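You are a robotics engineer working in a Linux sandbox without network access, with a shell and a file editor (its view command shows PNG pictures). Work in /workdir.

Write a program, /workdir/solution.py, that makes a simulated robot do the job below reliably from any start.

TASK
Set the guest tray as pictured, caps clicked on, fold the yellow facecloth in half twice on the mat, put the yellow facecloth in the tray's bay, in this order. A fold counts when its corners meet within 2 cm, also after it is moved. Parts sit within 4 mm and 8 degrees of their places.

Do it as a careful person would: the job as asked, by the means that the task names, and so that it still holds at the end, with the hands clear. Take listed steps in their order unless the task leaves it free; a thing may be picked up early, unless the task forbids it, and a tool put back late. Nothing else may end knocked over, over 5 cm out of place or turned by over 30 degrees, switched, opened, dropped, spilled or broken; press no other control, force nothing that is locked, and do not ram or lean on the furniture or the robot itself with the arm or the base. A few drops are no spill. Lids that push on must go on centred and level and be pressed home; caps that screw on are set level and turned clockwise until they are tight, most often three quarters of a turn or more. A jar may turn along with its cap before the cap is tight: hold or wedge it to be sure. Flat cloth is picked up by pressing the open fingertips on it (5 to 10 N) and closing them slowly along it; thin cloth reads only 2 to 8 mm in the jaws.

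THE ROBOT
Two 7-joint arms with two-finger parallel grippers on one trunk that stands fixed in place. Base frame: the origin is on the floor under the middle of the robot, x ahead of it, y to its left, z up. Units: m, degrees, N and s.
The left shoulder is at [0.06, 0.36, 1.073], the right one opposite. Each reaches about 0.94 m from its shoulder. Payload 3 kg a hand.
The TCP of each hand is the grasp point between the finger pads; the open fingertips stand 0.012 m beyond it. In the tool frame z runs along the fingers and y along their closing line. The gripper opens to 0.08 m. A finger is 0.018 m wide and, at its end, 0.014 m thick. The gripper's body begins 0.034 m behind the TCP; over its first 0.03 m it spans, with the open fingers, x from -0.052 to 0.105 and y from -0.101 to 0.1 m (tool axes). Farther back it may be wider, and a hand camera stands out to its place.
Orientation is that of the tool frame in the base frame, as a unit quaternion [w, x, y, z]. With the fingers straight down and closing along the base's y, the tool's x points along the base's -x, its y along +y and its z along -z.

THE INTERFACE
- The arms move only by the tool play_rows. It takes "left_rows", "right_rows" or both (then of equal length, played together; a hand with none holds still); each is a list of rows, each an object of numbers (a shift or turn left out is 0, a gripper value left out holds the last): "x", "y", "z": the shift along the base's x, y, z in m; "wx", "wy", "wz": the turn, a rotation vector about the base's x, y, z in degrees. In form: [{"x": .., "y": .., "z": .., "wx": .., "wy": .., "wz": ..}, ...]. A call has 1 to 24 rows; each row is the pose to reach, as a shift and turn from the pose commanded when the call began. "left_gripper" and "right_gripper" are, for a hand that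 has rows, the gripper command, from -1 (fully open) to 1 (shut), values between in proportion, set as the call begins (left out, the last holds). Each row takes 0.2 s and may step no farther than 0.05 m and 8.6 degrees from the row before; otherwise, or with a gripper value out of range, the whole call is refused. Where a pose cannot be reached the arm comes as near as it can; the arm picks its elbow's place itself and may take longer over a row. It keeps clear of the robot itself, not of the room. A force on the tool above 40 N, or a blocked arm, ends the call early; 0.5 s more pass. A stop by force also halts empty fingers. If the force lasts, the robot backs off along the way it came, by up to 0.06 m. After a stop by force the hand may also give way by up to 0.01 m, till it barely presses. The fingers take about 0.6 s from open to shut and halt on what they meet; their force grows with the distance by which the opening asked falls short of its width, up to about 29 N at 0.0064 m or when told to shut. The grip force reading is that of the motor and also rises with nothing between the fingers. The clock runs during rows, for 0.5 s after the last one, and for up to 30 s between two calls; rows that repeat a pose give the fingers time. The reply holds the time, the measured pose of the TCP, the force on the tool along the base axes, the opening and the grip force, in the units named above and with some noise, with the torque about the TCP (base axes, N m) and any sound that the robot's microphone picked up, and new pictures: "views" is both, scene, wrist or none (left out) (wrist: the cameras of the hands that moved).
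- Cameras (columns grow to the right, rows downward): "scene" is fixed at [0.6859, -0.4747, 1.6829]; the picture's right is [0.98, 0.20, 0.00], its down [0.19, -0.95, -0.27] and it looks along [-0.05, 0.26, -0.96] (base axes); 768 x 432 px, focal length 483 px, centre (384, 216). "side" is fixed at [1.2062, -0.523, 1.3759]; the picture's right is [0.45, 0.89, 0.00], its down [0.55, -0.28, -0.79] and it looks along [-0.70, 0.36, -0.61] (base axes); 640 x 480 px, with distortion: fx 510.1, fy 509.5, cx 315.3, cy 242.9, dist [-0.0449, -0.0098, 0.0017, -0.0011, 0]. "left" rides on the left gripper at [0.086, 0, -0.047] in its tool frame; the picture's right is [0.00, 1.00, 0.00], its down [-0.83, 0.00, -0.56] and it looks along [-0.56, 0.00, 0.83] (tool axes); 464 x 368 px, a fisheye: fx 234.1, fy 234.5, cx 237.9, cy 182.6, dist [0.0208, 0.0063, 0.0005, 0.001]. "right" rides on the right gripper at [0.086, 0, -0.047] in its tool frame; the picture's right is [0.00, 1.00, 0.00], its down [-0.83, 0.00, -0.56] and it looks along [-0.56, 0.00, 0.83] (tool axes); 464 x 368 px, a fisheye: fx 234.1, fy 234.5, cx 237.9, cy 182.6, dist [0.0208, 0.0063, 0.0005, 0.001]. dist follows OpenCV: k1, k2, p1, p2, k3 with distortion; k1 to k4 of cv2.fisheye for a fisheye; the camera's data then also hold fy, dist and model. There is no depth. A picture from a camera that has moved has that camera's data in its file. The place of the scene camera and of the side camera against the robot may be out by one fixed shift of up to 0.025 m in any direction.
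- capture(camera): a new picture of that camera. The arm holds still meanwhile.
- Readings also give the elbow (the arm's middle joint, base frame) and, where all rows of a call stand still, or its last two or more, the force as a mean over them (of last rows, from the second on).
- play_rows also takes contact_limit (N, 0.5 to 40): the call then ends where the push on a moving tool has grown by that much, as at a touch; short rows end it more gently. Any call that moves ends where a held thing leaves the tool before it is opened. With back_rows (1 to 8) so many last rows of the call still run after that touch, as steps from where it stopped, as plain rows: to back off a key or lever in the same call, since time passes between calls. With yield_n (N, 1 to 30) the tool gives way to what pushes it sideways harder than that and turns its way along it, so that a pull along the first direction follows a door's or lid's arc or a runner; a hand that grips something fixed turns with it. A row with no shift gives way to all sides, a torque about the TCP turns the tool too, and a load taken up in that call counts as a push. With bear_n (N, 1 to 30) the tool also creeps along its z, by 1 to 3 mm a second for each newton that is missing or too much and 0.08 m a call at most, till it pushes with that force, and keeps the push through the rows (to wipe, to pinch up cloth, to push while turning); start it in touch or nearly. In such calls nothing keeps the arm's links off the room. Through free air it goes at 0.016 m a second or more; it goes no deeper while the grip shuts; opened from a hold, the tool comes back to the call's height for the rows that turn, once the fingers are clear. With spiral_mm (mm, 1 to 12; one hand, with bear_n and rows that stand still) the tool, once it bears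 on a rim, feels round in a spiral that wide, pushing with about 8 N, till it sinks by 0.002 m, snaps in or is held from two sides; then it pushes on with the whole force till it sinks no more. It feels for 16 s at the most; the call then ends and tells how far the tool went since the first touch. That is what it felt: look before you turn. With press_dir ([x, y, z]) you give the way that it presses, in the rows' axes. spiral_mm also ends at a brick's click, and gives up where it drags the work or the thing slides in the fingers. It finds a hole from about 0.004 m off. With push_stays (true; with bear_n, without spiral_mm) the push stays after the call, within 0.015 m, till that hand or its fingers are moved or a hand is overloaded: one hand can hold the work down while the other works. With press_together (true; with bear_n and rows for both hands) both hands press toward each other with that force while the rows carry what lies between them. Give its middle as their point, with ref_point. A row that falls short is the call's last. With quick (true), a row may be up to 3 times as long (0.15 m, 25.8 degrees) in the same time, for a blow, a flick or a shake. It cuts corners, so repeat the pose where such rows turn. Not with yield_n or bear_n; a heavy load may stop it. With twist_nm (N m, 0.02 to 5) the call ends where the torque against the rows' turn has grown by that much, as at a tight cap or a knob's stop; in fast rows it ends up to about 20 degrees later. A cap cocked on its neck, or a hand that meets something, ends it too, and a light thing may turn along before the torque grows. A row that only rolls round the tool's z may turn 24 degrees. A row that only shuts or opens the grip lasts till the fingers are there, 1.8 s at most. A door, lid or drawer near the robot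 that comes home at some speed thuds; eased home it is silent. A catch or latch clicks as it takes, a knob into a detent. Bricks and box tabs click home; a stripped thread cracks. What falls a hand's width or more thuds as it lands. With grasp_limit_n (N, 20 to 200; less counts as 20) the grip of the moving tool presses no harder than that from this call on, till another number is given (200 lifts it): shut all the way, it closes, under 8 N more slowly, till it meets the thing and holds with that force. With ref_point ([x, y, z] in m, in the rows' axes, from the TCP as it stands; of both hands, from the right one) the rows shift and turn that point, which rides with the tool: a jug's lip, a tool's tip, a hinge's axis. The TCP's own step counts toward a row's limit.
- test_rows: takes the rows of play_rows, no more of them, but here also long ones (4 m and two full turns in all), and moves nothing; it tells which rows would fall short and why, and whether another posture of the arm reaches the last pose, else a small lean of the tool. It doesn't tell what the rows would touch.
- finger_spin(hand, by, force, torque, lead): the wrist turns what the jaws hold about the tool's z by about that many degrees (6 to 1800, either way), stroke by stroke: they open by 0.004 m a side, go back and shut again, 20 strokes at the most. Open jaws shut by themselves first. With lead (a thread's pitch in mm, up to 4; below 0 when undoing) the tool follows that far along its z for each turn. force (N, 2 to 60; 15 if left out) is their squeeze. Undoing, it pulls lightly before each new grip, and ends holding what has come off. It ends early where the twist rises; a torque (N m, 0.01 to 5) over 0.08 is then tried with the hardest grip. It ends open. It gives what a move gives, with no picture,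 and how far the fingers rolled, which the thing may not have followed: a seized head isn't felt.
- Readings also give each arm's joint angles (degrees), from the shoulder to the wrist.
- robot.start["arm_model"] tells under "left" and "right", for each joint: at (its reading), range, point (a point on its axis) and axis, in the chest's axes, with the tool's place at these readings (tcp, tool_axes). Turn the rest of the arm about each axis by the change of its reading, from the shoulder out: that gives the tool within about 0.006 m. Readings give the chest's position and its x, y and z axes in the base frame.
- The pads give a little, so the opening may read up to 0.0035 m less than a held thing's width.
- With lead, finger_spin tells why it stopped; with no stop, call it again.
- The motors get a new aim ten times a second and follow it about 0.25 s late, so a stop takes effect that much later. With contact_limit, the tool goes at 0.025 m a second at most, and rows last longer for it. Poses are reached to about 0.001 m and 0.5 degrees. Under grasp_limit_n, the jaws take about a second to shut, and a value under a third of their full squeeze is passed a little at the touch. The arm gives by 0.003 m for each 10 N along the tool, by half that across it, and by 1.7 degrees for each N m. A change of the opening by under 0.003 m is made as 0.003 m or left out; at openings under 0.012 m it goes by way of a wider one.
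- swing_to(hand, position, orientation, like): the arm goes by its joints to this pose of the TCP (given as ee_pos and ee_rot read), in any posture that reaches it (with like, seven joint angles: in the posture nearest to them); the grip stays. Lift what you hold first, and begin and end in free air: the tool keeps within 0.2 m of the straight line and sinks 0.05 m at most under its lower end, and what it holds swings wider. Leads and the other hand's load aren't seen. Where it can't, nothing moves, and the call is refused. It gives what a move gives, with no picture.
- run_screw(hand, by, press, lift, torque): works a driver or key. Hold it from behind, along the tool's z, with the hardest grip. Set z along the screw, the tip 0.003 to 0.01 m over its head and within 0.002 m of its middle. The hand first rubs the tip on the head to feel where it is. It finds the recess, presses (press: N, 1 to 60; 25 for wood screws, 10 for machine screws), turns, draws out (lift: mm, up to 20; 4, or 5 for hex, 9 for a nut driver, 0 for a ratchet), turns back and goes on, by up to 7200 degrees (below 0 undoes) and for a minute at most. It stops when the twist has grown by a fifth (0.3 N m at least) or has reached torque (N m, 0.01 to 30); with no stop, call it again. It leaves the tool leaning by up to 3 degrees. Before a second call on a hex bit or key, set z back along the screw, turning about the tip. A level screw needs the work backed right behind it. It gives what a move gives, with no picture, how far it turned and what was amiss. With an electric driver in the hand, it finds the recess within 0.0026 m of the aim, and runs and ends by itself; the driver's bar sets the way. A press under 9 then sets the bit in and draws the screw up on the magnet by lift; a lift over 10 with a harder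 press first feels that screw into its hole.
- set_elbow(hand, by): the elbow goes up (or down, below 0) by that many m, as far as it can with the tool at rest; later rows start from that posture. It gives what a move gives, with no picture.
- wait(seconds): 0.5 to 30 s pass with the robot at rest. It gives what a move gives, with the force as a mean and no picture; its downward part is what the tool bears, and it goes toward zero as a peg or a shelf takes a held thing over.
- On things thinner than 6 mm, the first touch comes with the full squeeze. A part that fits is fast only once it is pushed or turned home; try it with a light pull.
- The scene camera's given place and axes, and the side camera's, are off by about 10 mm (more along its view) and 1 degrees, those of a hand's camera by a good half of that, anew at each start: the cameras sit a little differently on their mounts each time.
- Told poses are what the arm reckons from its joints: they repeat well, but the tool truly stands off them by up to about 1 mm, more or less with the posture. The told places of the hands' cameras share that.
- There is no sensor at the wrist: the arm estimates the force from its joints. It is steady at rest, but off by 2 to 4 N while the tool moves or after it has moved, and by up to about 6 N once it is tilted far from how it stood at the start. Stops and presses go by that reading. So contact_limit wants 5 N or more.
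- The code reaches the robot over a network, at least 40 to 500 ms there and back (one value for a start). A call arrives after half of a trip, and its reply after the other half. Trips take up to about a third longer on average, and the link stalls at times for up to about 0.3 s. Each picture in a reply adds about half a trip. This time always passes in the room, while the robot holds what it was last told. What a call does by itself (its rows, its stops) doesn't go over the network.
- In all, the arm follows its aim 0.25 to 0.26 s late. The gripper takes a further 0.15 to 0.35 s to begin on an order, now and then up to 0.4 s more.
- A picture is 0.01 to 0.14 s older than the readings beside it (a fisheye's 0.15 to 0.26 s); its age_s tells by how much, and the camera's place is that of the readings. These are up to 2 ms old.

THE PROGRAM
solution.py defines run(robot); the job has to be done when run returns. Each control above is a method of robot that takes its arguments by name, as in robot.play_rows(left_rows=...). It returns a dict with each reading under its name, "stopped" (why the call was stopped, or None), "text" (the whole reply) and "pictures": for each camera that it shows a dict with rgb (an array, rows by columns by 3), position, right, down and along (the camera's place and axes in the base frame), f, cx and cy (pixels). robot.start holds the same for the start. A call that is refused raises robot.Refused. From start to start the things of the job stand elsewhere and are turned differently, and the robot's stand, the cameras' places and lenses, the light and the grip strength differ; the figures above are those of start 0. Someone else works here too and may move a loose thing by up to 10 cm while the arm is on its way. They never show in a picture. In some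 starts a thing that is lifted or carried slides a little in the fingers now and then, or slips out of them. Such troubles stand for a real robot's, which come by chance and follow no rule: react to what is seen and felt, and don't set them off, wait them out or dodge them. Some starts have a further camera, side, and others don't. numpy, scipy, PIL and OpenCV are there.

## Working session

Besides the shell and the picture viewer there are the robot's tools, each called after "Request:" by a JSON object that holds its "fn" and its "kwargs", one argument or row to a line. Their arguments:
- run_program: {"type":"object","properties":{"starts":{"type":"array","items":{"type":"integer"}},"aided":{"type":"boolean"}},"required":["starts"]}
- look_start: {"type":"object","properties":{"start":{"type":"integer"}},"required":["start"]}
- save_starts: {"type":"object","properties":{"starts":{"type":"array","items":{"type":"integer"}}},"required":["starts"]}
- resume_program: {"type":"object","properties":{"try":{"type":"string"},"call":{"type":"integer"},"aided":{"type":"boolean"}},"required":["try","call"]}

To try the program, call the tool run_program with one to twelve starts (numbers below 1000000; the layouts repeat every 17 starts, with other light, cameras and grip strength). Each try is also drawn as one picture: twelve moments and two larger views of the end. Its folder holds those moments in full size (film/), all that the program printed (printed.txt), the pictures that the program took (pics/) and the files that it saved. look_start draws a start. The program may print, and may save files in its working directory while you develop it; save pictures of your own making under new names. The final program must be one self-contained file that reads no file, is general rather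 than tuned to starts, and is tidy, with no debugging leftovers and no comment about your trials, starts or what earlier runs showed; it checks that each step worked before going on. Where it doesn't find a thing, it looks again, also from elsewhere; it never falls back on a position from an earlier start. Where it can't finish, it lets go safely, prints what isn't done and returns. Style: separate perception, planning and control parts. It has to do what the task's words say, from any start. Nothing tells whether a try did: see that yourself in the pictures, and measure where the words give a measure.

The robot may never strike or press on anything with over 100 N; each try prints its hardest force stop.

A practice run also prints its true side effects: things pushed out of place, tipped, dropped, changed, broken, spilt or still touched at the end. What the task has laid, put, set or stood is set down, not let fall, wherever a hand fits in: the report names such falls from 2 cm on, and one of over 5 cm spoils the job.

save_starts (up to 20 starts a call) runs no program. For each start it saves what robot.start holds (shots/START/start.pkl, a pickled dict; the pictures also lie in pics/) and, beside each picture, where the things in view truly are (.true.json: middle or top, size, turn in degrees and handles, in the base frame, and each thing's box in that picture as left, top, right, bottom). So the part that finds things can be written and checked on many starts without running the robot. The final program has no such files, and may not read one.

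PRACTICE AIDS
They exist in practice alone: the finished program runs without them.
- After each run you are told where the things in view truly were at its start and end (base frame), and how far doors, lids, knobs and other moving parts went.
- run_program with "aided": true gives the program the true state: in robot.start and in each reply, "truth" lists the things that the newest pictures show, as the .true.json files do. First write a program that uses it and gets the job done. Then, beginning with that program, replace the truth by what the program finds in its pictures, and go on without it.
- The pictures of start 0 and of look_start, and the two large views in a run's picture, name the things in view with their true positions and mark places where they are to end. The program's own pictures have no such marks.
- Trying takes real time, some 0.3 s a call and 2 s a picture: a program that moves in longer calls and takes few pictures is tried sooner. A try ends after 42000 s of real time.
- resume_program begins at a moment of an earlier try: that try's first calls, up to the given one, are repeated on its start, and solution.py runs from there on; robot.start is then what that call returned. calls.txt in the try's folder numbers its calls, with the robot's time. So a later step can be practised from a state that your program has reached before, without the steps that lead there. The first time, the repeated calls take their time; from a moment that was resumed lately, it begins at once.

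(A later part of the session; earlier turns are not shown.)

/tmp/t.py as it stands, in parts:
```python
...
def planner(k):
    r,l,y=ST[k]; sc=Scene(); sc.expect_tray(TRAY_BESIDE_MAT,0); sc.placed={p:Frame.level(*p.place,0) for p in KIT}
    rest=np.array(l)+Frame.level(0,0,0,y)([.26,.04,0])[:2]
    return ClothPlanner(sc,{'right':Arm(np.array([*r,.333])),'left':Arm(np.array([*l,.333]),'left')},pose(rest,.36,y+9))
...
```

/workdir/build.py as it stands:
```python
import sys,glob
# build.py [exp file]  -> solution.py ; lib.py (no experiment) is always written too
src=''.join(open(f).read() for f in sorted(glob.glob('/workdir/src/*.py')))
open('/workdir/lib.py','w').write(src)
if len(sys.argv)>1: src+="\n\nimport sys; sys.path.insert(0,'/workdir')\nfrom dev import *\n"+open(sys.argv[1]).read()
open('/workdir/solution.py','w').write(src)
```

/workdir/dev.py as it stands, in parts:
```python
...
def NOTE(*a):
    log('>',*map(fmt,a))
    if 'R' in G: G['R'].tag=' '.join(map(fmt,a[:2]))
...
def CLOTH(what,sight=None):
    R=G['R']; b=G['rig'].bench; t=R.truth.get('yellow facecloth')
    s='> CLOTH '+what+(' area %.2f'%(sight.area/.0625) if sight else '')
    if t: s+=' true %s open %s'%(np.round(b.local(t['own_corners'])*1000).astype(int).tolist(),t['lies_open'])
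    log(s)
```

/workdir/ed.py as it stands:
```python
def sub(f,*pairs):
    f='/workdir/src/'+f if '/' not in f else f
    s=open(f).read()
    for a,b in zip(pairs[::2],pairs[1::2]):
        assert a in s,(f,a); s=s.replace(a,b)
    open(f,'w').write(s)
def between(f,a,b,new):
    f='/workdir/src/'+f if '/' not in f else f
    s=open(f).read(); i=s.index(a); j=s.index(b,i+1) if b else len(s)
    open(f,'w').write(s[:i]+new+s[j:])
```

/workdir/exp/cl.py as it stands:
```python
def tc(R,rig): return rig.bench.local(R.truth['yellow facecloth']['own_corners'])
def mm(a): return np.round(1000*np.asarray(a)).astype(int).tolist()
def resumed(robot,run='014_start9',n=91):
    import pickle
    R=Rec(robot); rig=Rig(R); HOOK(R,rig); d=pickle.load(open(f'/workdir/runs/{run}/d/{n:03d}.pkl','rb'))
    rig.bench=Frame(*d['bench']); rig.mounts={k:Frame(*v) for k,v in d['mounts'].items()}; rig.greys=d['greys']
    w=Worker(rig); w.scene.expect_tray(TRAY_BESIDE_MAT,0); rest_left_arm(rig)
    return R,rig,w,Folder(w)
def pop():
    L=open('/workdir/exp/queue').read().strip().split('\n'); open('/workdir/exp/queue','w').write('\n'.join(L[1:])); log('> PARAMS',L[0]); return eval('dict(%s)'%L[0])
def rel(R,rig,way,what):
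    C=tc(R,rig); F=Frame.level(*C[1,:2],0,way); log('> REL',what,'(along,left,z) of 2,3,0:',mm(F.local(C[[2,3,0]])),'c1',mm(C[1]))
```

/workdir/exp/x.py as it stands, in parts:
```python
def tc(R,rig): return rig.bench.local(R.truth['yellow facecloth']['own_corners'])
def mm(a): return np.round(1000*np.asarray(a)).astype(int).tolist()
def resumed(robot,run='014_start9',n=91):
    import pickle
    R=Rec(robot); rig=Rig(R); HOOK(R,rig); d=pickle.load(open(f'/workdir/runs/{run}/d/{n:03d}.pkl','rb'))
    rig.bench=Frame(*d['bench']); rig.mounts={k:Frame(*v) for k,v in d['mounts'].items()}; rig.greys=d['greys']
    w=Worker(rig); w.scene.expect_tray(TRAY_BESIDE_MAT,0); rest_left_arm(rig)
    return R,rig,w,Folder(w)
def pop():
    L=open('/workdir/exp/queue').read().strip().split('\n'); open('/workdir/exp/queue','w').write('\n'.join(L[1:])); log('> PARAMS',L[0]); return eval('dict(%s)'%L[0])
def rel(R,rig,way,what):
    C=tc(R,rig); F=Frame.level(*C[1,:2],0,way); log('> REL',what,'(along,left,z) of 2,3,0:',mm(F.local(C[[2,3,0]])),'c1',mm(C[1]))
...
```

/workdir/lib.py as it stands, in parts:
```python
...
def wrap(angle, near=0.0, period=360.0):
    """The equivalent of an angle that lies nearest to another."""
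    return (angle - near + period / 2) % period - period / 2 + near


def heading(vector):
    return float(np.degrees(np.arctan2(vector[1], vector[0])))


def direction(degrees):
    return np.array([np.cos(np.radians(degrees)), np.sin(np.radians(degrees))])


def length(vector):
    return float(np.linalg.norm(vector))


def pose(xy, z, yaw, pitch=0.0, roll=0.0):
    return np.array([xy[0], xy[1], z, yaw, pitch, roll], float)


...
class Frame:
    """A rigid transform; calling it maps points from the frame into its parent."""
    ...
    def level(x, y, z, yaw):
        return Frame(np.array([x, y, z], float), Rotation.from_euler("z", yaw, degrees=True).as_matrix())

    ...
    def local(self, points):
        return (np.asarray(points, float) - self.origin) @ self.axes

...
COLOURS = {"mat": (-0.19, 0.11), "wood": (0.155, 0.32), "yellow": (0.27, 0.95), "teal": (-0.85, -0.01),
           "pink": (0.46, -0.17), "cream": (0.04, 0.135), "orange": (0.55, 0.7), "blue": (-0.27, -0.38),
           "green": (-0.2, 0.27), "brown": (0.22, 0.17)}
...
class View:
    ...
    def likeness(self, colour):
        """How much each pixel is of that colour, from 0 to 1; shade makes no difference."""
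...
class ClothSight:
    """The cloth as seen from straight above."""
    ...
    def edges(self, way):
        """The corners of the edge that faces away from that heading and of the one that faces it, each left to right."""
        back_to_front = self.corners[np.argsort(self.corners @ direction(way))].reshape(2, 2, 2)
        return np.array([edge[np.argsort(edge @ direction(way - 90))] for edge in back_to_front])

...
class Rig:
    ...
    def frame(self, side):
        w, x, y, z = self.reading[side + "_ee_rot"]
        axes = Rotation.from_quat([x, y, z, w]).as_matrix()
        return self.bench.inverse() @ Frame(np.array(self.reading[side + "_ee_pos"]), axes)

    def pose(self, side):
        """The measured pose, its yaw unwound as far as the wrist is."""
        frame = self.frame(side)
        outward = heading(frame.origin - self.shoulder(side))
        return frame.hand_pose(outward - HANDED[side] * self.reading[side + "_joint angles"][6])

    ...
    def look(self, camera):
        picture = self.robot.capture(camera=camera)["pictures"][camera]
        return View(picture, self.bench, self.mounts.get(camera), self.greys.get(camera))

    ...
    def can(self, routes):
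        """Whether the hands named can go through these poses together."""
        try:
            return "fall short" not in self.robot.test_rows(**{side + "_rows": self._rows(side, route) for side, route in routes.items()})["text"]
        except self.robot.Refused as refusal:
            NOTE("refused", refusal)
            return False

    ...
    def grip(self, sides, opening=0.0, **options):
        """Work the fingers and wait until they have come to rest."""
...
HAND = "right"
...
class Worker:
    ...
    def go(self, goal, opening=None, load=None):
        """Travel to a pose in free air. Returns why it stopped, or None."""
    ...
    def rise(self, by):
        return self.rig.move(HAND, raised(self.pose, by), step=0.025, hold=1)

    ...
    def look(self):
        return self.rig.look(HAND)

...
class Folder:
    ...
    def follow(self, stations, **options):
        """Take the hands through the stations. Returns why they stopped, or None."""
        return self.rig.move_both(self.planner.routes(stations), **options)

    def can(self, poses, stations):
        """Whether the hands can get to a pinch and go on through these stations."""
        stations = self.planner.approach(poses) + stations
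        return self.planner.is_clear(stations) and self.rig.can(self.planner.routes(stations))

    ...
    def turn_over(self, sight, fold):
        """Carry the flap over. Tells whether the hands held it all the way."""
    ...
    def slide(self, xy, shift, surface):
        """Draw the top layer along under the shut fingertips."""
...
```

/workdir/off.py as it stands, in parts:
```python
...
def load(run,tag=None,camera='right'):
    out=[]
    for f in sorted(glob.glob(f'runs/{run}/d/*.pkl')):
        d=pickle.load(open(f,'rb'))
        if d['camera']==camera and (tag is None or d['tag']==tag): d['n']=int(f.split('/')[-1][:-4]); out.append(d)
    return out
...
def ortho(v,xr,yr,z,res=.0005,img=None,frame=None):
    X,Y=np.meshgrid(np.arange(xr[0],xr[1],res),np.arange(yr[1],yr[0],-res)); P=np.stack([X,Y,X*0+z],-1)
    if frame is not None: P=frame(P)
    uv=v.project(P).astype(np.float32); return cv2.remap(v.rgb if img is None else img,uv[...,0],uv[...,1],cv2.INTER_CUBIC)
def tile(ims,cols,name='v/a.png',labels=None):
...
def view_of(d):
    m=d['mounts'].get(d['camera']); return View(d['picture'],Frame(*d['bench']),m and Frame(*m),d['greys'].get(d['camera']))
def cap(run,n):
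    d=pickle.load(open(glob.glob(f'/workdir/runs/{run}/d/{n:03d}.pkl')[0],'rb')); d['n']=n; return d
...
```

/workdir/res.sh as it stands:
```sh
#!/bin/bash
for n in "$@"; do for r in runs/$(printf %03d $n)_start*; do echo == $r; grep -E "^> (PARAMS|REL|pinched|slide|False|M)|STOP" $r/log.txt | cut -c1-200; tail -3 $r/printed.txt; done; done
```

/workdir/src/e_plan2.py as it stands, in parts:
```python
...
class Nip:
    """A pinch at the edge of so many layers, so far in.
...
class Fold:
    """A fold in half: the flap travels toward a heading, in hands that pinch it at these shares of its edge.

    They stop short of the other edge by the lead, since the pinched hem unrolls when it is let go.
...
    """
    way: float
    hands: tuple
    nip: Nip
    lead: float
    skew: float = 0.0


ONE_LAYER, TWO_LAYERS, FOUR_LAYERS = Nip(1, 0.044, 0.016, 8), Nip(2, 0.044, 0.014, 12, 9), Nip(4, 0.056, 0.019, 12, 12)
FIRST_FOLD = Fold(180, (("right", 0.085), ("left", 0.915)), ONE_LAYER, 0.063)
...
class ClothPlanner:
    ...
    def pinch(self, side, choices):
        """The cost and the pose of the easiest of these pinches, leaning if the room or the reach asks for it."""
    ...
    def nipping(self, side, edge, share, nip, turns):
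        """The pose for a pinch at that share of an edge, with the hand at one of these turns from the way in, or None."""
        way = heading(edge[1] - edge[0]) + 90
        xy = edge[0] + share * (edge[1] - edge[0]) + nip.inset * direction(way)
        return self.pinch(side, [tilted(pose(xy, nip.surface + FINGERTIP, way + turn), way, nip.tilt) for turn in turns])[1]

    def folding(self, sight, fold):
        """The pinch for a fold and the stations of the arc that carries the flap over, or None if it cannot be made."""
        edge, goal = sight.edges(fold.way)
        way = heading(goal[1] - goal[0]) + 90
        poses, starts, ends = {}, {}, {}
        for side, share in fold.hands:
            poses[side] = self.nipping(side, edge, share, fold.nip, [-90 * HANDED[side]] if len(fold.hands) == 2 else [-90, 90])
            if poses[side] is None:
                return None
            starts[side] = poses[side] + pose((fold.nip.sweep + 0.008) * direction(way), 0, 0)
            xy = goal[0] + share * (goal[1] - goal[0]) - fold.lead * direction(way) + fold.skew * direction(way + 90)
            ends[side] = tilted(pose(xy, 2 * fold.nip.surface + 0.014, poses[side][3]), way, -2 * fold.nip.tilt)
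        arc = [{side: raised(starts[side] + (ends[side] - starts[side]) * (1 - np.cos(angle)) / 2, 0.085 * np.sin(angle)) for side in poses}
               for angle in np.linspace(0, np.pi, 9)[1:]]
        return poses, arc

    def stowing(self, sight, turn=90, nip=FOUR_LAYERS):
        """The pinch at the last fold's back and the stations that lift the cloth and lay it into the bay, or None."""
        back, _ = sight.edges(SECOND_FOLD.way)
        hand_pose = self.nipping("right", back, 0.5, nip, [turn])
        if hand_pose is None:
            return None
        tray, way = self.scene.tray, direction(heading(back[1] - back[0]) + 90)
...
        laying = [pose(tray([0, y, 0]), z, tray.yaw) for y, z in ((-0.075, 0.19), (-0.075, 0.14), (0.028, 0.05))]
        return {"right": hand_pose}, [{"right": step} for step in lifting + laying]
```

View /workdir/v/a.png

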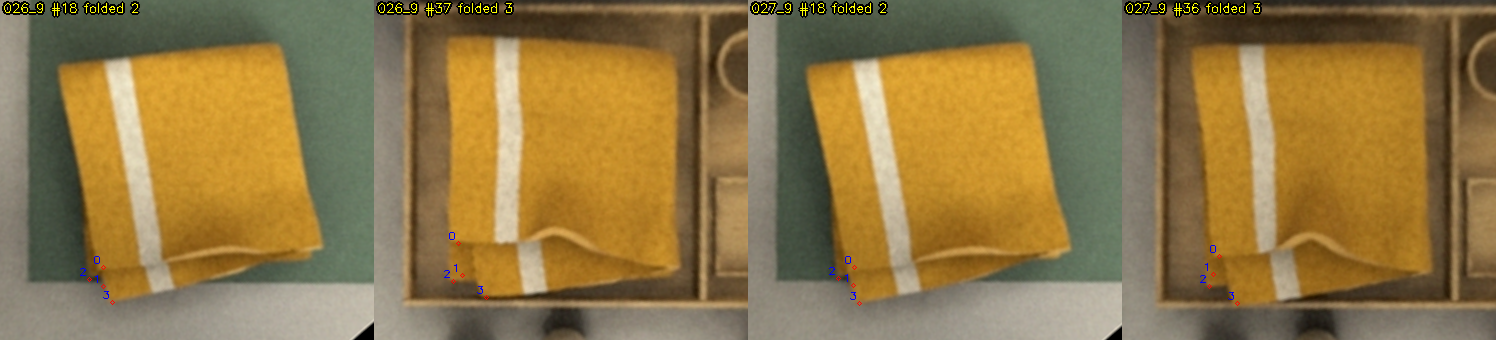

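```bash
cd /workdir
cat > /tmp/e.py <<'EOF'
from ed import *
f='src/e_plan2.py'
sub(f,'''    They stop short of the other edge by the lead, since the pinched hem unrolls when it is let go.
''','''    They stop short of the other edge by the lead, since the pinched hem unrolls when it is let go.
    The skew lays the flap to the left: the next fold pushes its inner layer out the other way.
''','''    lead: float

''','''    lead: float
    skew: float = 0.0

''','''- fold.lead * direction(way)''','''- fold.lead * direction(way) + fold.skew * direction(way + 90)''',
'((-0.08, 0.19), (-0.08, 0.14), (0.022, 0.05))','((-0.075, 0.19), (-0.075, 0.14), (0.028, 0.05))')
EOF
./py /tmp/e.py
cat exp/cl.py - > exp/x.py <<'EOF'
def run(robot):
    R,rig,w,f=resumed(robot); P=pop()
    NOTE('folded',0); s=f.look(); CLOTH('flat',s)
    if not f.turn_over(s,Fold(180,FIRST_FOLD.hands,ONE_LAYER,P['lead1'],P['skew'])): return
    fold=Fold(-90,(("right",P.get('share',.45)),),Nip(2,*P['nip']),P['lead'])
    NOTE('folded',1); s=f.look(np.array([-.06,-.02]),.3,.012); C=tc(R,rig); F=Frame.level(0,0,0,-83); log('> M fold1 2-1, 3-0',mm(F.local(C[[2,3]])-F.local(C[[1,0]])))
    if not f.turn_over(s,fold): return
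    NOTE('folded',2); s=f.look(np.array([-.06,-.08]),.28,.018); rel(R,rig,-83,'fold2')
    nip=Nip(4,*P['nip4'])
    poses,st=f.planner.stowing(s,90,nip); log('>',f.can(poses,st))
    f.pinch(poses,nip); f.follow(st[:3],step=.025); f.follow(st[3:],step=.015); f.rig.grip([HAND],.06); w.rise(.06)
    NOTE('folded',3); s=f.look(np.array([.27,.06]),.28,.022); rel(R,rig,-90,'end')
EOF
python build.py exp/x.py
cat > exp/queue <<'EOF'
lead1=.055,skew=.010,nip=(.044,.012,12,9,.024),lead=.032,nip4=(.076,.027,12,10,.018)
EOF
```

```text
(no output)
```

Request:
{"fn": "resume_program", "kwargs": {
  "try": "014_start9",
  "call": 91,
  "aided": true
}}

```text
start 9: the program ran to its end; ended at 315 s after 52 calls; force stops 0; side effects: none; picture: runs/028_start9/film.png
truly, at the start (base frame, m): soap dish middle [0.819, -0.462, 0.749], turned -41.0 degrees; soap rest middle [0.785, -0.536, 0.746], turned -25.0 degrees; guest soap middle [0.726, -0.433, 0.749], turned 52.0 degrees; cotton pot middle [0.785, -0.378, 0.763], turned -48.0 degrees; pot lid middle [0.67, -0.383, 0.749], turned -51.0 degrees; shampoo bottle middle [0.653, -0.245, 0.78], turned -59.0 degrees; lotion bottle middle [0.612, -0.344, 0.78], turned -114.0 degrees; shower gel bottle middle [0.699, -0.278, 0.78], turned -42.0 degrees; bath oil bottle middle [0.658, -0.312, 0.78], turned -54.0 degrees; bottle cap middle [0.58, -0.289, 0.748], turned -26.0 degrees; bottle cap middle [0.523, -0.321, 0.748], turned -112.0 degrees; bottle cap middle [0.562, -0.364, 0.748], turned -154.0 degrees; bottle cap middle [0.683, -0.472, 0.748], turned 129.0 degrees; yellow facecloth middle [0.478, -0.055, 0.765], its own corners [[0.387, -0.092, 0.755], [0.467, -0.075, 0.746], [0.606, -0.125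, 0.758], [0.385, -0.063, 0.759]], 32% lying open; mat top [0.531, -0.056, 0.743], turned -45.0 degrees; tray's bay top [0.778, -0.19, 0.748], turned -45.0 degrees
truly, at the end (base frame, m): soap dish middle [0.819, -0.462, 0.749], turned -41.0 degrees; soap rest middle [0.785, -0.536, 0.746], turned -25.0 degrees; guest soap middle [0.726, -0.433, 0.749], turned 52.0 degrees; cotton pot middle [0.785, -0.378, 0.763], turned -48.0 degrees; pot lid middle [0.67, -0.383, 0.749], turned -51.0 degrees; shampoo bottle middle [0.653, -0.245, 0.78], turned -59.0 degrees; lotion bottle middle [0.612, -0.344, 0.78], turned -114.0 degrees; shower gel bottle middle [0.699, -0.278, 0.78], turned -42.0 degrees; bath oil bottle middle [0.658, -0.312, 0.78], turned -54.0 degrees; bottle cap middle [0.58, -0.289, 0.748], turned -26.0 degrees; bottle cap middle [0.523, -0.321, 0.748], turned -112.0 degrees; bottle cap middle [0.562, -0.364, 0.748], turned -154.0 degrees; bottle cap middle [0.683, -0.472, 0.748], turned 129.0 degrees; yellow facecloth middle [0.791, -0.178, 0.765], its own corners [[0.707, -0.192, 0.761], [0.734, -0.168, 0.751], [0.722, -0.173, 0.751], [0.7, -0.201, 0.752]], 27% lying open; mat top [0.531, -0.056, 0.743], turned -45.0 degrees; tray's bay top [0.778, -0.19, 0.748], turned -45.0 degrees
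```

```bash
cd /workdir; ./res.sh 28; ./py sh.py 28 "folded" 1.5; grep -n "capture" runs/028_start9/calls.txt
```

```text
== runs/028_start9
> PARAMS lead1=.055,skew=.010,nip=(.044,.012,12,9,.024),lead=.032,nip4=(.076,.027,12,10,.018)
> pinched ('right', 0.0044, 0.0189) ('left', 0.0041, 0.0194)
> M fold1 2-1, 3-0 [[7, 7, 14], [15, -13, 14]]
> pinched ('right', 0.0068, 0.0195)
> REL fold2 (along,left,z) of 2,3,0: [[8, 4, 8], [34, -4, 4], [31, 5, 17]] c1 [-102, -156, 6]
> pinched ('right', 0.0167, 0.0242)
> REL end (along,left,z) of 2,3,0: [[12, -5, 11], [47, -1, 12], [36, -2, 21]] c1 [224, 64, 11]
1:1 0.1 s capture
5:5 8.7 s capture
7:7 11.4 s capture
9:9 15.3 s capture
11:11 19.2 s capture
13:13 22.7 s capture
15:15 27.2 s capture
17:17 29.1 s capture
30:30 59.1 s capture
32:32 60.9 s capture
43:43 86.1 s capture
61:61 131.6 s capture
77:77 169.3 s capture
91:91 205.3 s capture
94:94 209.9 s capture
109:109 244.5 s capture
124:124 274.6 s capture
143:143 315.4 s capture
```

View /workdir/v/a.png

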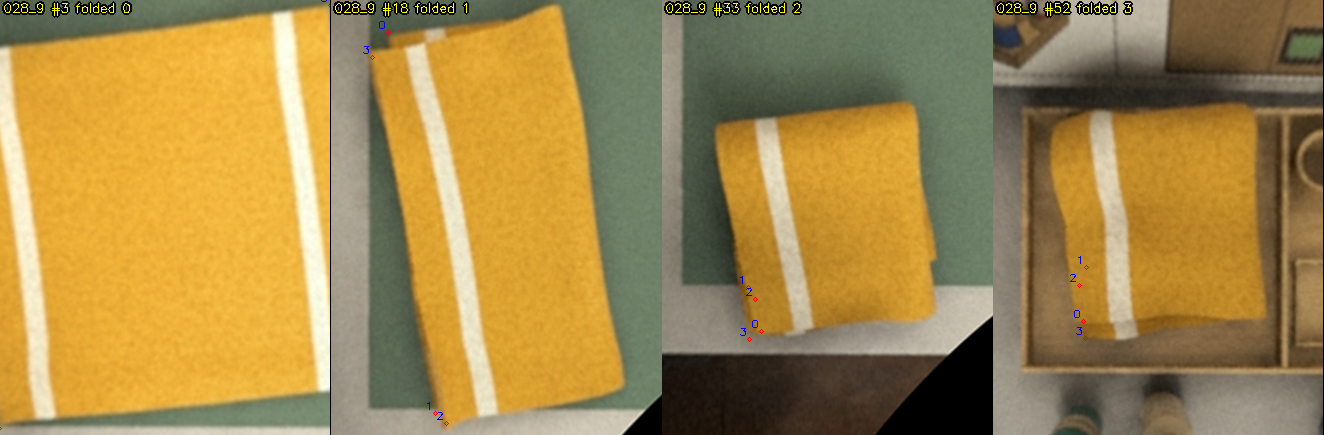

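```bash
cd /workdir
cat > /tmp/e.py <<'EOF'
from ed import *
f='src/e_plan2.py'
between(f,'    def stowing',None,'''    def stowing(self, sight, way=-90, turn=90, nip=FOUR_LAYERS, out=-90, end=0.018):
        """The pinch at the last fold's back and the stations that lift the cloth and lay it into the bay, or None."""
        back, _ = sight.edges(way)
        hand_pose = self.nipping("right", back, 0.5, nip, [turn])
        if hand_pose is None:
            return None
        tray, way = self.scene.tray, direction(heading(back[1] - back[0]) + 90)
        lifting = [pose(hand_pose[:2] + ahead * way, z, hand_pose[3]) for ahead, z in ((0.035, 0.08), (0.08, 0.19))]
        laying = [pose(tray([*-y * direction(out), 0]), z, wrap(tray.yaw + out + turn, hand_pose[3])) for y, z in ((-0.075, 0.19), (-0.075, 0.14), (end, 0.05))]
        return {"right": hand_pose}, [{"right": step} for step in lifting + laying]
''')
EOF
./py /tmp/e.py
cat exp/cl.py - > exp/x.py <<'EOF'
def run(robot):
    R,rig,w,f=resumed(robot); P=pop()
    NOTE('folded',2); s=f.look(np.array([-.06,-.08]),.28,.018); rel(R,rig,-83,'fold2')
    back,front=s.edges(-90); n=direction(heading(back[1]-back[0])+90)
    f.slide(back.mean(0)+.06*n,-.031*n,.027); rel(R,rig,-83,'slid')
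    NOTE('folded',2); s=f.look(np.array([-.06,-.08]),.28,.018)
    nip=Nip(4,*P['nip4'])
    poses,st=f.planner.stowing(s,P['way'],P['turn'],nip,P['out']); log('>',f.can(poses,st))
    f.pinch(poses,nip); rel(R,rig,-83,'pinched'); f.follow(st[:3],step=.025); f.follow(st[3:],step=.015); f.rig.grip([HAND],.06); w.rise(.06)
    NOTE('folded',3); s=f.look(np.array([.27,.06]),.28,.022); rel(R,rig,-90+P['out']-P['way'],'end')
EOF
python build.py exp/x.py
cat > exp/queue <<'EOF'
way=180,turn=-90,out=90,nip4=(.076,.027,12,10,.018)
way=-90,turn=90,out=-90,nip4=(.076,.027,12,10,.016)
EOF
```

```text
(no output)
```

Request:
{"fn": "resume_program", "kwargs": {
  "try": "028_start9",
  "call": 124,
  "aided": true
}}

```text
start 9: the program ran to its end; ended at 324 s after 28 calls; force stops 0; side effects: none; picture: runs/029_start9/film.png
truly, at the start (base frame, m): soap dish middle [0.819, -0.462, 0.749], turned -41.0 degrees; soap rest middle [0.785, -0.536, 0.746], turned -25.0 degrees; guest soap middle [0.726, -0.433, 0.749], turned 52.0 degrees; cotton pot middle [0.785, -0.378, 0.763], turned -48.0 degrees; pot lid middle [0.67, -0.383, 0.749], turned -51.0 degrees; shampoo bottle middle [0.653, -0.245, 0.78], turned -59.0 degrees; lotion bottle middle [0.612, -0.344, 0.78], turned -114.0 degrees; shower gel bottle middle [0.699, -0.278, 0.78], turned -42.0 degrees; bath oil bottle middle [0.658, -0.312, 0.78], turned -54.0 degrees; bottle cap middle [0.58, -0.289, 0.748], turned -26.0 degrees; bottle cap middle [0.523, -0.321, 0.748], turned -112.0 degrees; bottle cap middle [0.562, -0.364, 0.748], turned -154.0 degrees; bottle cap middle [0.683, -0.472, 0.748], turned 129.0 degrees; yellow facecloth middle [0.478, -0.055, 0.765], its own corners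 [[0.387, -0.092, 0.755], [0.467, -0.075, 0.746], [0.606, -0.125, 0.758], [0.385, -0.063, 0.759]], 32% lying open; mat top [0.531, -0.056, 0.743], turned -45.0 degrees; tray's bay top [0.778, -0.19, 0.748], turned -45.0 degrees
truly, at the end (base frame, m): soap dish middle [0.819, -0.462, 0.749], turned -41.0 degrees; soap rest middle [0.785, -0.536, 0.746], turned -25.0 degrees; guest soap middle [0.726, -0.433, 0.749], turned 52.0 degrees; cotton pot middle [0.785, -0.378, 0.763], turned -48.0 degrees; pot lid middle [0.67, -0.383, 0.749], turned -51.0 degrees; shampoo bottle middle [0.653, -0.245, 0.78], turned -59.0 degrees; lotion bottle middle [0.612, -0.344, 0.78], turned -114.0 degrees; shower gel bottle middle [0.699, -0.278, 0.78], turned -42.0 degrees; bath oil bottle middle [0.658, -0.312, 0.78], turned -54.0 degrees; bottle cap middle [0.58, -0.289, 0.748], turned -26.0 degrees; bottle cap middle [0.523, -0.321, 0.748], turned -112.0 degrees; bottle cap middle [0.562, -0.364, 0.748], turned -154.0 degrees; bottle cap middle [0.683, -0.472, 0.748], turned 129.0 degrees; yellow facecloth middle [0.774, -0.202, 0.761], its own corners [[0.775, -0.117, 0.762], [0.797, -0.136, 0.753], [0.765, -0.127, 0.751], [0.763, -0.11, 0.751]], 28% lying open; mat top [0.531, -0.056, 0.743], turned -45.0 degrees; tray's bay top [0.778, -0.19, 0.748], turned -45.0 degrees
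```

Request:
{"fn": "resume_program", "kwargs": {
  "try": "028_start9",
  "call": 124,
  "aided": true
}}

```text
start 9: the program ran to its end; ended at 327 s after 29 calls; force stops 0; side effects: none; picture: runs/030_start9/film.png
truly, at the start (base frame, m): soap dish middle [0.819, -0.462, 0.749], turned -41.0 degrees; soap rest middle [0.785, -0.536, 0.746], turned -25.0 degrees; guest soap middle [0.726, -0.433, 0.749], turned 52.0 degrees; cotton pot middle [0.785, -0.378, 0.763], turned -48.0 degrees; pot lid middle [0.67, -0.383, 0.749], turned -51.0 degrees; shampoo bottle middle [0.653, -0.245, 0.78], turned -59.0 degrees; lotion bottle middle [0.612, -0.344, 0.78], turned -114.0 degrees; shower gel bottle middle [0.699, -0.278, 0.78], turned -42.0 degrees; bath oil bottle middle [0.658, -0.312, 0.78], turned -54.0 degrees; bottle cap middle [0.58, -0.289, 0.748], turned -26.0 degrees; bottle cap middle [0.523, -0.321, 0.748], turned -112.0 degrees; bottle cap middle [0.562, -0.364, 0.748], turned -154.0 degrees; bottle cap middle [0.683, -0.472, 0.748], turned 129.0 degrees; yellow facecloth middle [0.478, -0.055, 0.765], its own corners [[0.387, -0.092, 0.755], [0.467, -0.075, 0.746], [0.606, -0.125, 0.758], [0.385, -0.063, 0.759]], 32% lying open; mat top [0.531, -0.056, 0.743], turned -45.0 degrees; tray's bay top [0.778, -0.19, 0.748], turned -45.0 degrees
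truly, at the end (base frame, m): soap dish middle [0.819, -0.462, 0.749], turned -41.0 degrees; soap rest middle [0.785, -0.536, 0.746], turned -25.0 degrees; guest soap middle [0.726, -0.433, 0.749], turned 52.0 degrees; cotton pot middle [0.785, -0.378, 0.763], turned -48.0 degrees; pot lid middle [0.67, -0.383, 0.749], turned -51.0 degrees; shampoo bottle middle [0.653, -0.245, 0.78], turned -59.0 degrees; lotion bottle middle [0.612, -0.344, 0.78], turned -114.0 degrees; shower gel bottle middle [0.699, -0.278, 0.78], turned -42.0 degrees; bath oil bottle middle [0.658, -0.312, 0.78], turned -54.0 degrees; bottle cap middle [0.58, -0.289, 0.748], turned -26.0 degrees; bottle cap middle [0.523, -0.321, 0.748], turned -112.0 degrees; bottle cap middle [0.562, -0.364, 0.748], turned -154.0 degrees; bottle cap middle [0.683, -0.472, 0.748], turned 129.0 degrees; yellow facecloth middle [0.799, -0.176, 0.763], its own corners [[0.714, -0.174, 0.769], [0.723, -0.174, 0.751], [0.725, -0.174, 0.756], [0.707, -0.185, 0.761]], 26% lying open; mat top [0.531, -0.056, 0.743], turned -45.0 degrees; tray's bay top [0.778, -0.19, 0.748], turned -45.0 degrees
```

```bash
cd /workdir; ./res.sh 29 30; ./py sh.py 29,30 "folded" 1.2 .1
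```

```text
== runs/029_start9
> PARAMS way=180,turn=-90,out=90,nip4=(.076,.027,12,10,.018)
> REL fold2 (along,left,z) of 2,3,0: [[8, 4, 8], [34, -4, 4], [31, 5, 17]] c1 [-102, -156, 6]
> slide 0.0042 [ 1.1295 -1.557   4.3   ]
> REL slid (along,left,z) of 2,3,0: [[3, 4, 10], [18, -2, 14], [5, 4, 23]] c1 [-101, -157, 6]
> pinched ('right', 0.0129, 0.0263)
> REL pinched (along,left,z) of 2,3,0: [[3, 5, 11], [14, 0, 16], [-1, 7, 23]] c1 [-102, -156, 6]
> REL end (along,left,z) of 2,3,0: [[29, 16, 11], [42, 6, 11], [29, 2, 22]] c1 [246, 131, 13]
== runs/030_start9
> PARAMS way=-90,turn=90,out=-90,nip4=(.076,.027,12,10,.016)
> REL fold2 (along,left,z) of 2,3,0: [[8, 4, 8], [34, -4, 4], [31, 5, 17]] c1 [-102, -156, 6]
> slide 0.0040 [ 2.5449 -0.5688  3.5   ]
> REL slid (along,left,z) of 2,3,0: [[3, 4, 10], [16, -6, 14], [2, 1, 23]] c1 [-101, -157, 6]
> pinched ('right', 0.018, 0.0236)
> REL pinched (along,left,z) of 2,3,0: [[-3, 7, 12], [10, -1, 17], [-5, 5, 26]] c1 [-102, -154, 6]
> REL end (along,left,z) of 2,3,0: [[-1, 1, 16], [19, -4, 21], [6, -6, 29]] c1 [220, 52, 11]
```

View /workdir/v/a.png

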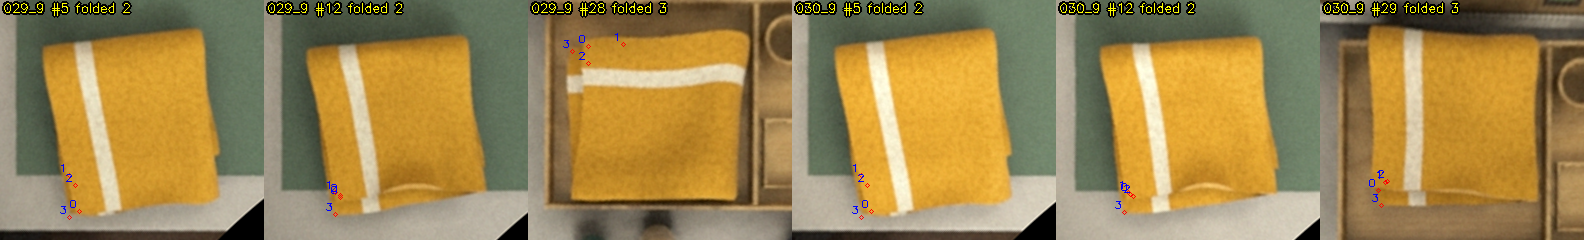

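```bash
cd /workdir
cat > /tmp/k.py <<'EOF'
from off import *
ims=[];lab=[]
for r in sorted(glob.glob('runs/02[3-9]*')+glob.glob('runs/03*')):
    r=r.split('/')[1]
    for d in load(r):
        if d['tag'] not in('folded 2','folded 3') or (r[:3] in('029','023') and d['tag']=='folded 3') or (r[:3] in('029','030') and d['n']==5): continue
        v=view_of(d); b=Frame(*d['bench']); C=b.local([x for x in d['truth'] if 'cloth' in x['name']][0]['own_corners'])
        z=.018 if d['tag']=='folded 2' else .023
        s=ClothSight(v,z); back,front=s.edges(-90); way=heading(front.mean(0)-back.mean(0))
        F=Frame.level(*back.mean(0),0,heading(back[1]-back[0])+90); O=F.local(np.c_[s.outline,0*s.outline[:,0]]); L=F.local(C)
        vs=O[:,1].min(); band=O[(O[:,1]>vs+.012)&(O[:,1]<vs+.03)]; u0=np.median(band[band[:,0]<.05,0]); u1=np.median(band[band[:,0]>.05,0])
        a=(L[[1,2,3,0],0]-u0)*1000
        print(r[:3],d['n'],d['tag'],'a1,b2,b3,a0',a.round(0),'KA %.0f KB %.0f'%(a[0]+a[3],a[1]+a[2]),'W %.0f max %.0f'%((u1-u0)*1000,a.max()),'v',((L[[1,2,3,0],1]-vs)*1000).round(0),'cam',F.local(v.frame.origin).round(2))
        im=ortho(v,(.06,.17),(-.08,.02),z+.006,.0004,frame=F); ims.append(im); lab.append(r[:3]+d['tag'][-2:]+str(a.round(0).astype(int).tolist()))
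tile(ims,5,labels=lab)
EOF
./py /tmp/k.py
```

```text
023 17 folded 2 a1,b2,b3,a0 [151. 139. 134. 100.] KA 251 KB 273 W 142 max 151 v [15.  9. 23. 18.] cam [ 0.08 -0.    0.28]
024 19 folded 2 a1,b2,b3,a0 [119. 114. 146. 133.] KA 252 KB 260 W 133 max 146 v [12.  6. 16. 15.] cam [ 0.05 -0.01  0.28]
024 38 folded 3 a1,b2,b3,a0 [107. 115. 153. 137.] KA 244 KB 268 W 102 max 153 v [22. 15. 25. 17.] cam [ 0.13 -0.01  0.28]
025 19 folded 2 a1,b2,b3,a0 [117. 111. 150. 135.] KA 252 KB 261 W 141 max 150 v [11.  3. 11. 11.] cam [ 0.06 -0.01  0.28]
025 38 folded 3 a1,b2,b3,a0 [101. 104. 163. 146.] KA 247 KB 267 W 100 max 163 v [41. 23. 36. 26.] cam [0.13 0.01 0.28]
026 18 folded 2 a1,b2,b3,a0 [131. 126. 140. 120.] KA 250 KB 266 W 134 max 140 v [11.  3. 15. 12.] cam [ 0.06 -0.01  0.28]
026 37 folded 3 a1,b2,b3,a0 [148. 152. 158. 129.] KA 277 KB 310 W 117 max 158 v [26. 22. 42. 21.] cam [0.11 0.01 0.28]
027 18 folded 2 a1,b2,b3,a0 [130. 125. 141. 120.] KA 250 KB 266 W 133 max 141 v [13.  5. 16. 15.] cam [ 0.06 -0.01  0.28]
027 36 folded 3 a1,b2,b3,a0 [141. 148. 158. 130.] KA 271 KB 306 W 151 max 158 v [12.  9. 26. 16.] cam [ 0.11 -0.01  0.28]
028 33 folded 2 a1,b2,b3,a0 [109. 118. 144. 140.] KA 249 KB 262 W 137 max 144 v [10. 14.  7. 15.] cam [ 0.04 -0.01  0.28]
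028 52 folded 3 a1,b2,b3,a0 [ 94. 106. 141. 130.] KA 224 KB 247 W 101 max 141 v [24. 17. 17. 17.] cam [ 0.12 -0.01  0.28]
029 12 folded 2 a1,b2,b3,a0 [120. 124. 139. 125.] KA 246 KB 262 W 133 max 139 v [14. 18. 13. 18.] cam [ 0.05 -0.01  0.28]
030 12 folded 2 a1,b2,b3,a0 [123. 126. 139. 124.] KA 247 KB 264 W 133 max 139 v [16. 20. 11. 17.] cam [ 0.05 -0.01  0.28]
030 29 folded 3 a1,b2,b3,a0 [125. 123. 144. 131.] KA 256 KB 267 W 139 max 144 v [19. 20. 16. 13.] cam [0.13 0.   0.28]
```

View /workdir/v/a.png

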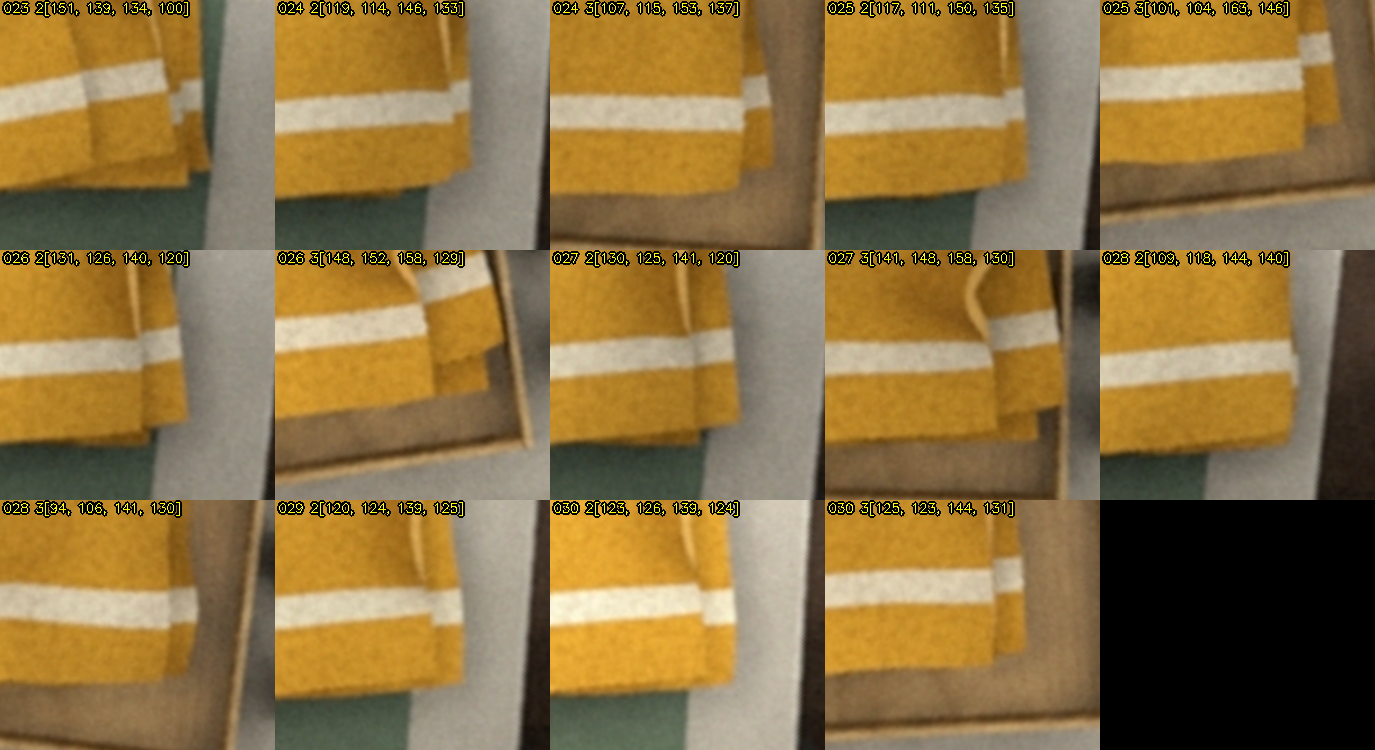

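```bash
cd /workdir && cat > /tmp/k2.py <<'EOF'
from off import *
ims=[]
for r,n in (('026_start9',37),('028_start9',52),('030_start9',29),('029_start9',12)):
    d=cap(r,n); v=view_of(d); xr,yr=((.17,.37),(-.02,.18)) if n!=12 else ((-.16,.04),(-.2,0))
    c=v.chroma-v.grey; al=c@np.array(COLOURS['yellow'],np.float32)/length(COLOURS['yellow'])**2
    ims+=[ortho(v,xr,yr,.02,.0007),ortho(v,xr,yr,.02,.0007,v.likeness('yellow')),ortho(v,xr,yr,.02,.0007,al/1.8),ortho(v,xr,yr,.02,.0007,(np.log(cv2.GaussianBlur(v.rgb[...,0].astype(np.float32),(0,0),.7)+4)-4.4)/1.2)]
    print(ortho(v,xr,yr,.02,.0007,al)[140,::10].round(2))
tile(ims,4)
EOF
./py /tmp/k2.py
```

```text
[0.02 0.01 0.34 0.36 0.36 0.39 1.06 1.13 1.1  1.02 0.07 0.12 1.08 1.11 1.13 1.14 1.15 1.12 1.13 1.17 1.11 1.12 1.12 1.14 0.79 0.37 0.52 0.4  0.42]
[0.03 0.02 0.35 0.38 0.4  0.38 0.99 1.08 1.14 1.07 0.08 0.07 1.08 1.15 1.13 1.14 1.14 1.12 1.16 1.07 1.13 1.1  1.14 1.16 0.52 0.36 0.45 0.42 0.44]
[0.02 0.03 0.34 0.38 0.36 0.38 0.9  1.08 1.09 1.16 0.09 0.07 1.08 1.13 1.11 1.11 1.08 1.1  1.16 1.12 1.09 1.14 1.16 1.14 1.15 0.58 0.49 0.41 0.42]
[0.   0.02 0.01 0.08 0.07 0.07 0.08 1.01 1.11 1.1  1.1  0.07 0.07 1.12 1.09 1.16 1.15 1.09 1.13 1.09 1.1  1.11 1.14 1.11 1.07 0.31 0.05 0.06 0.05]
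```

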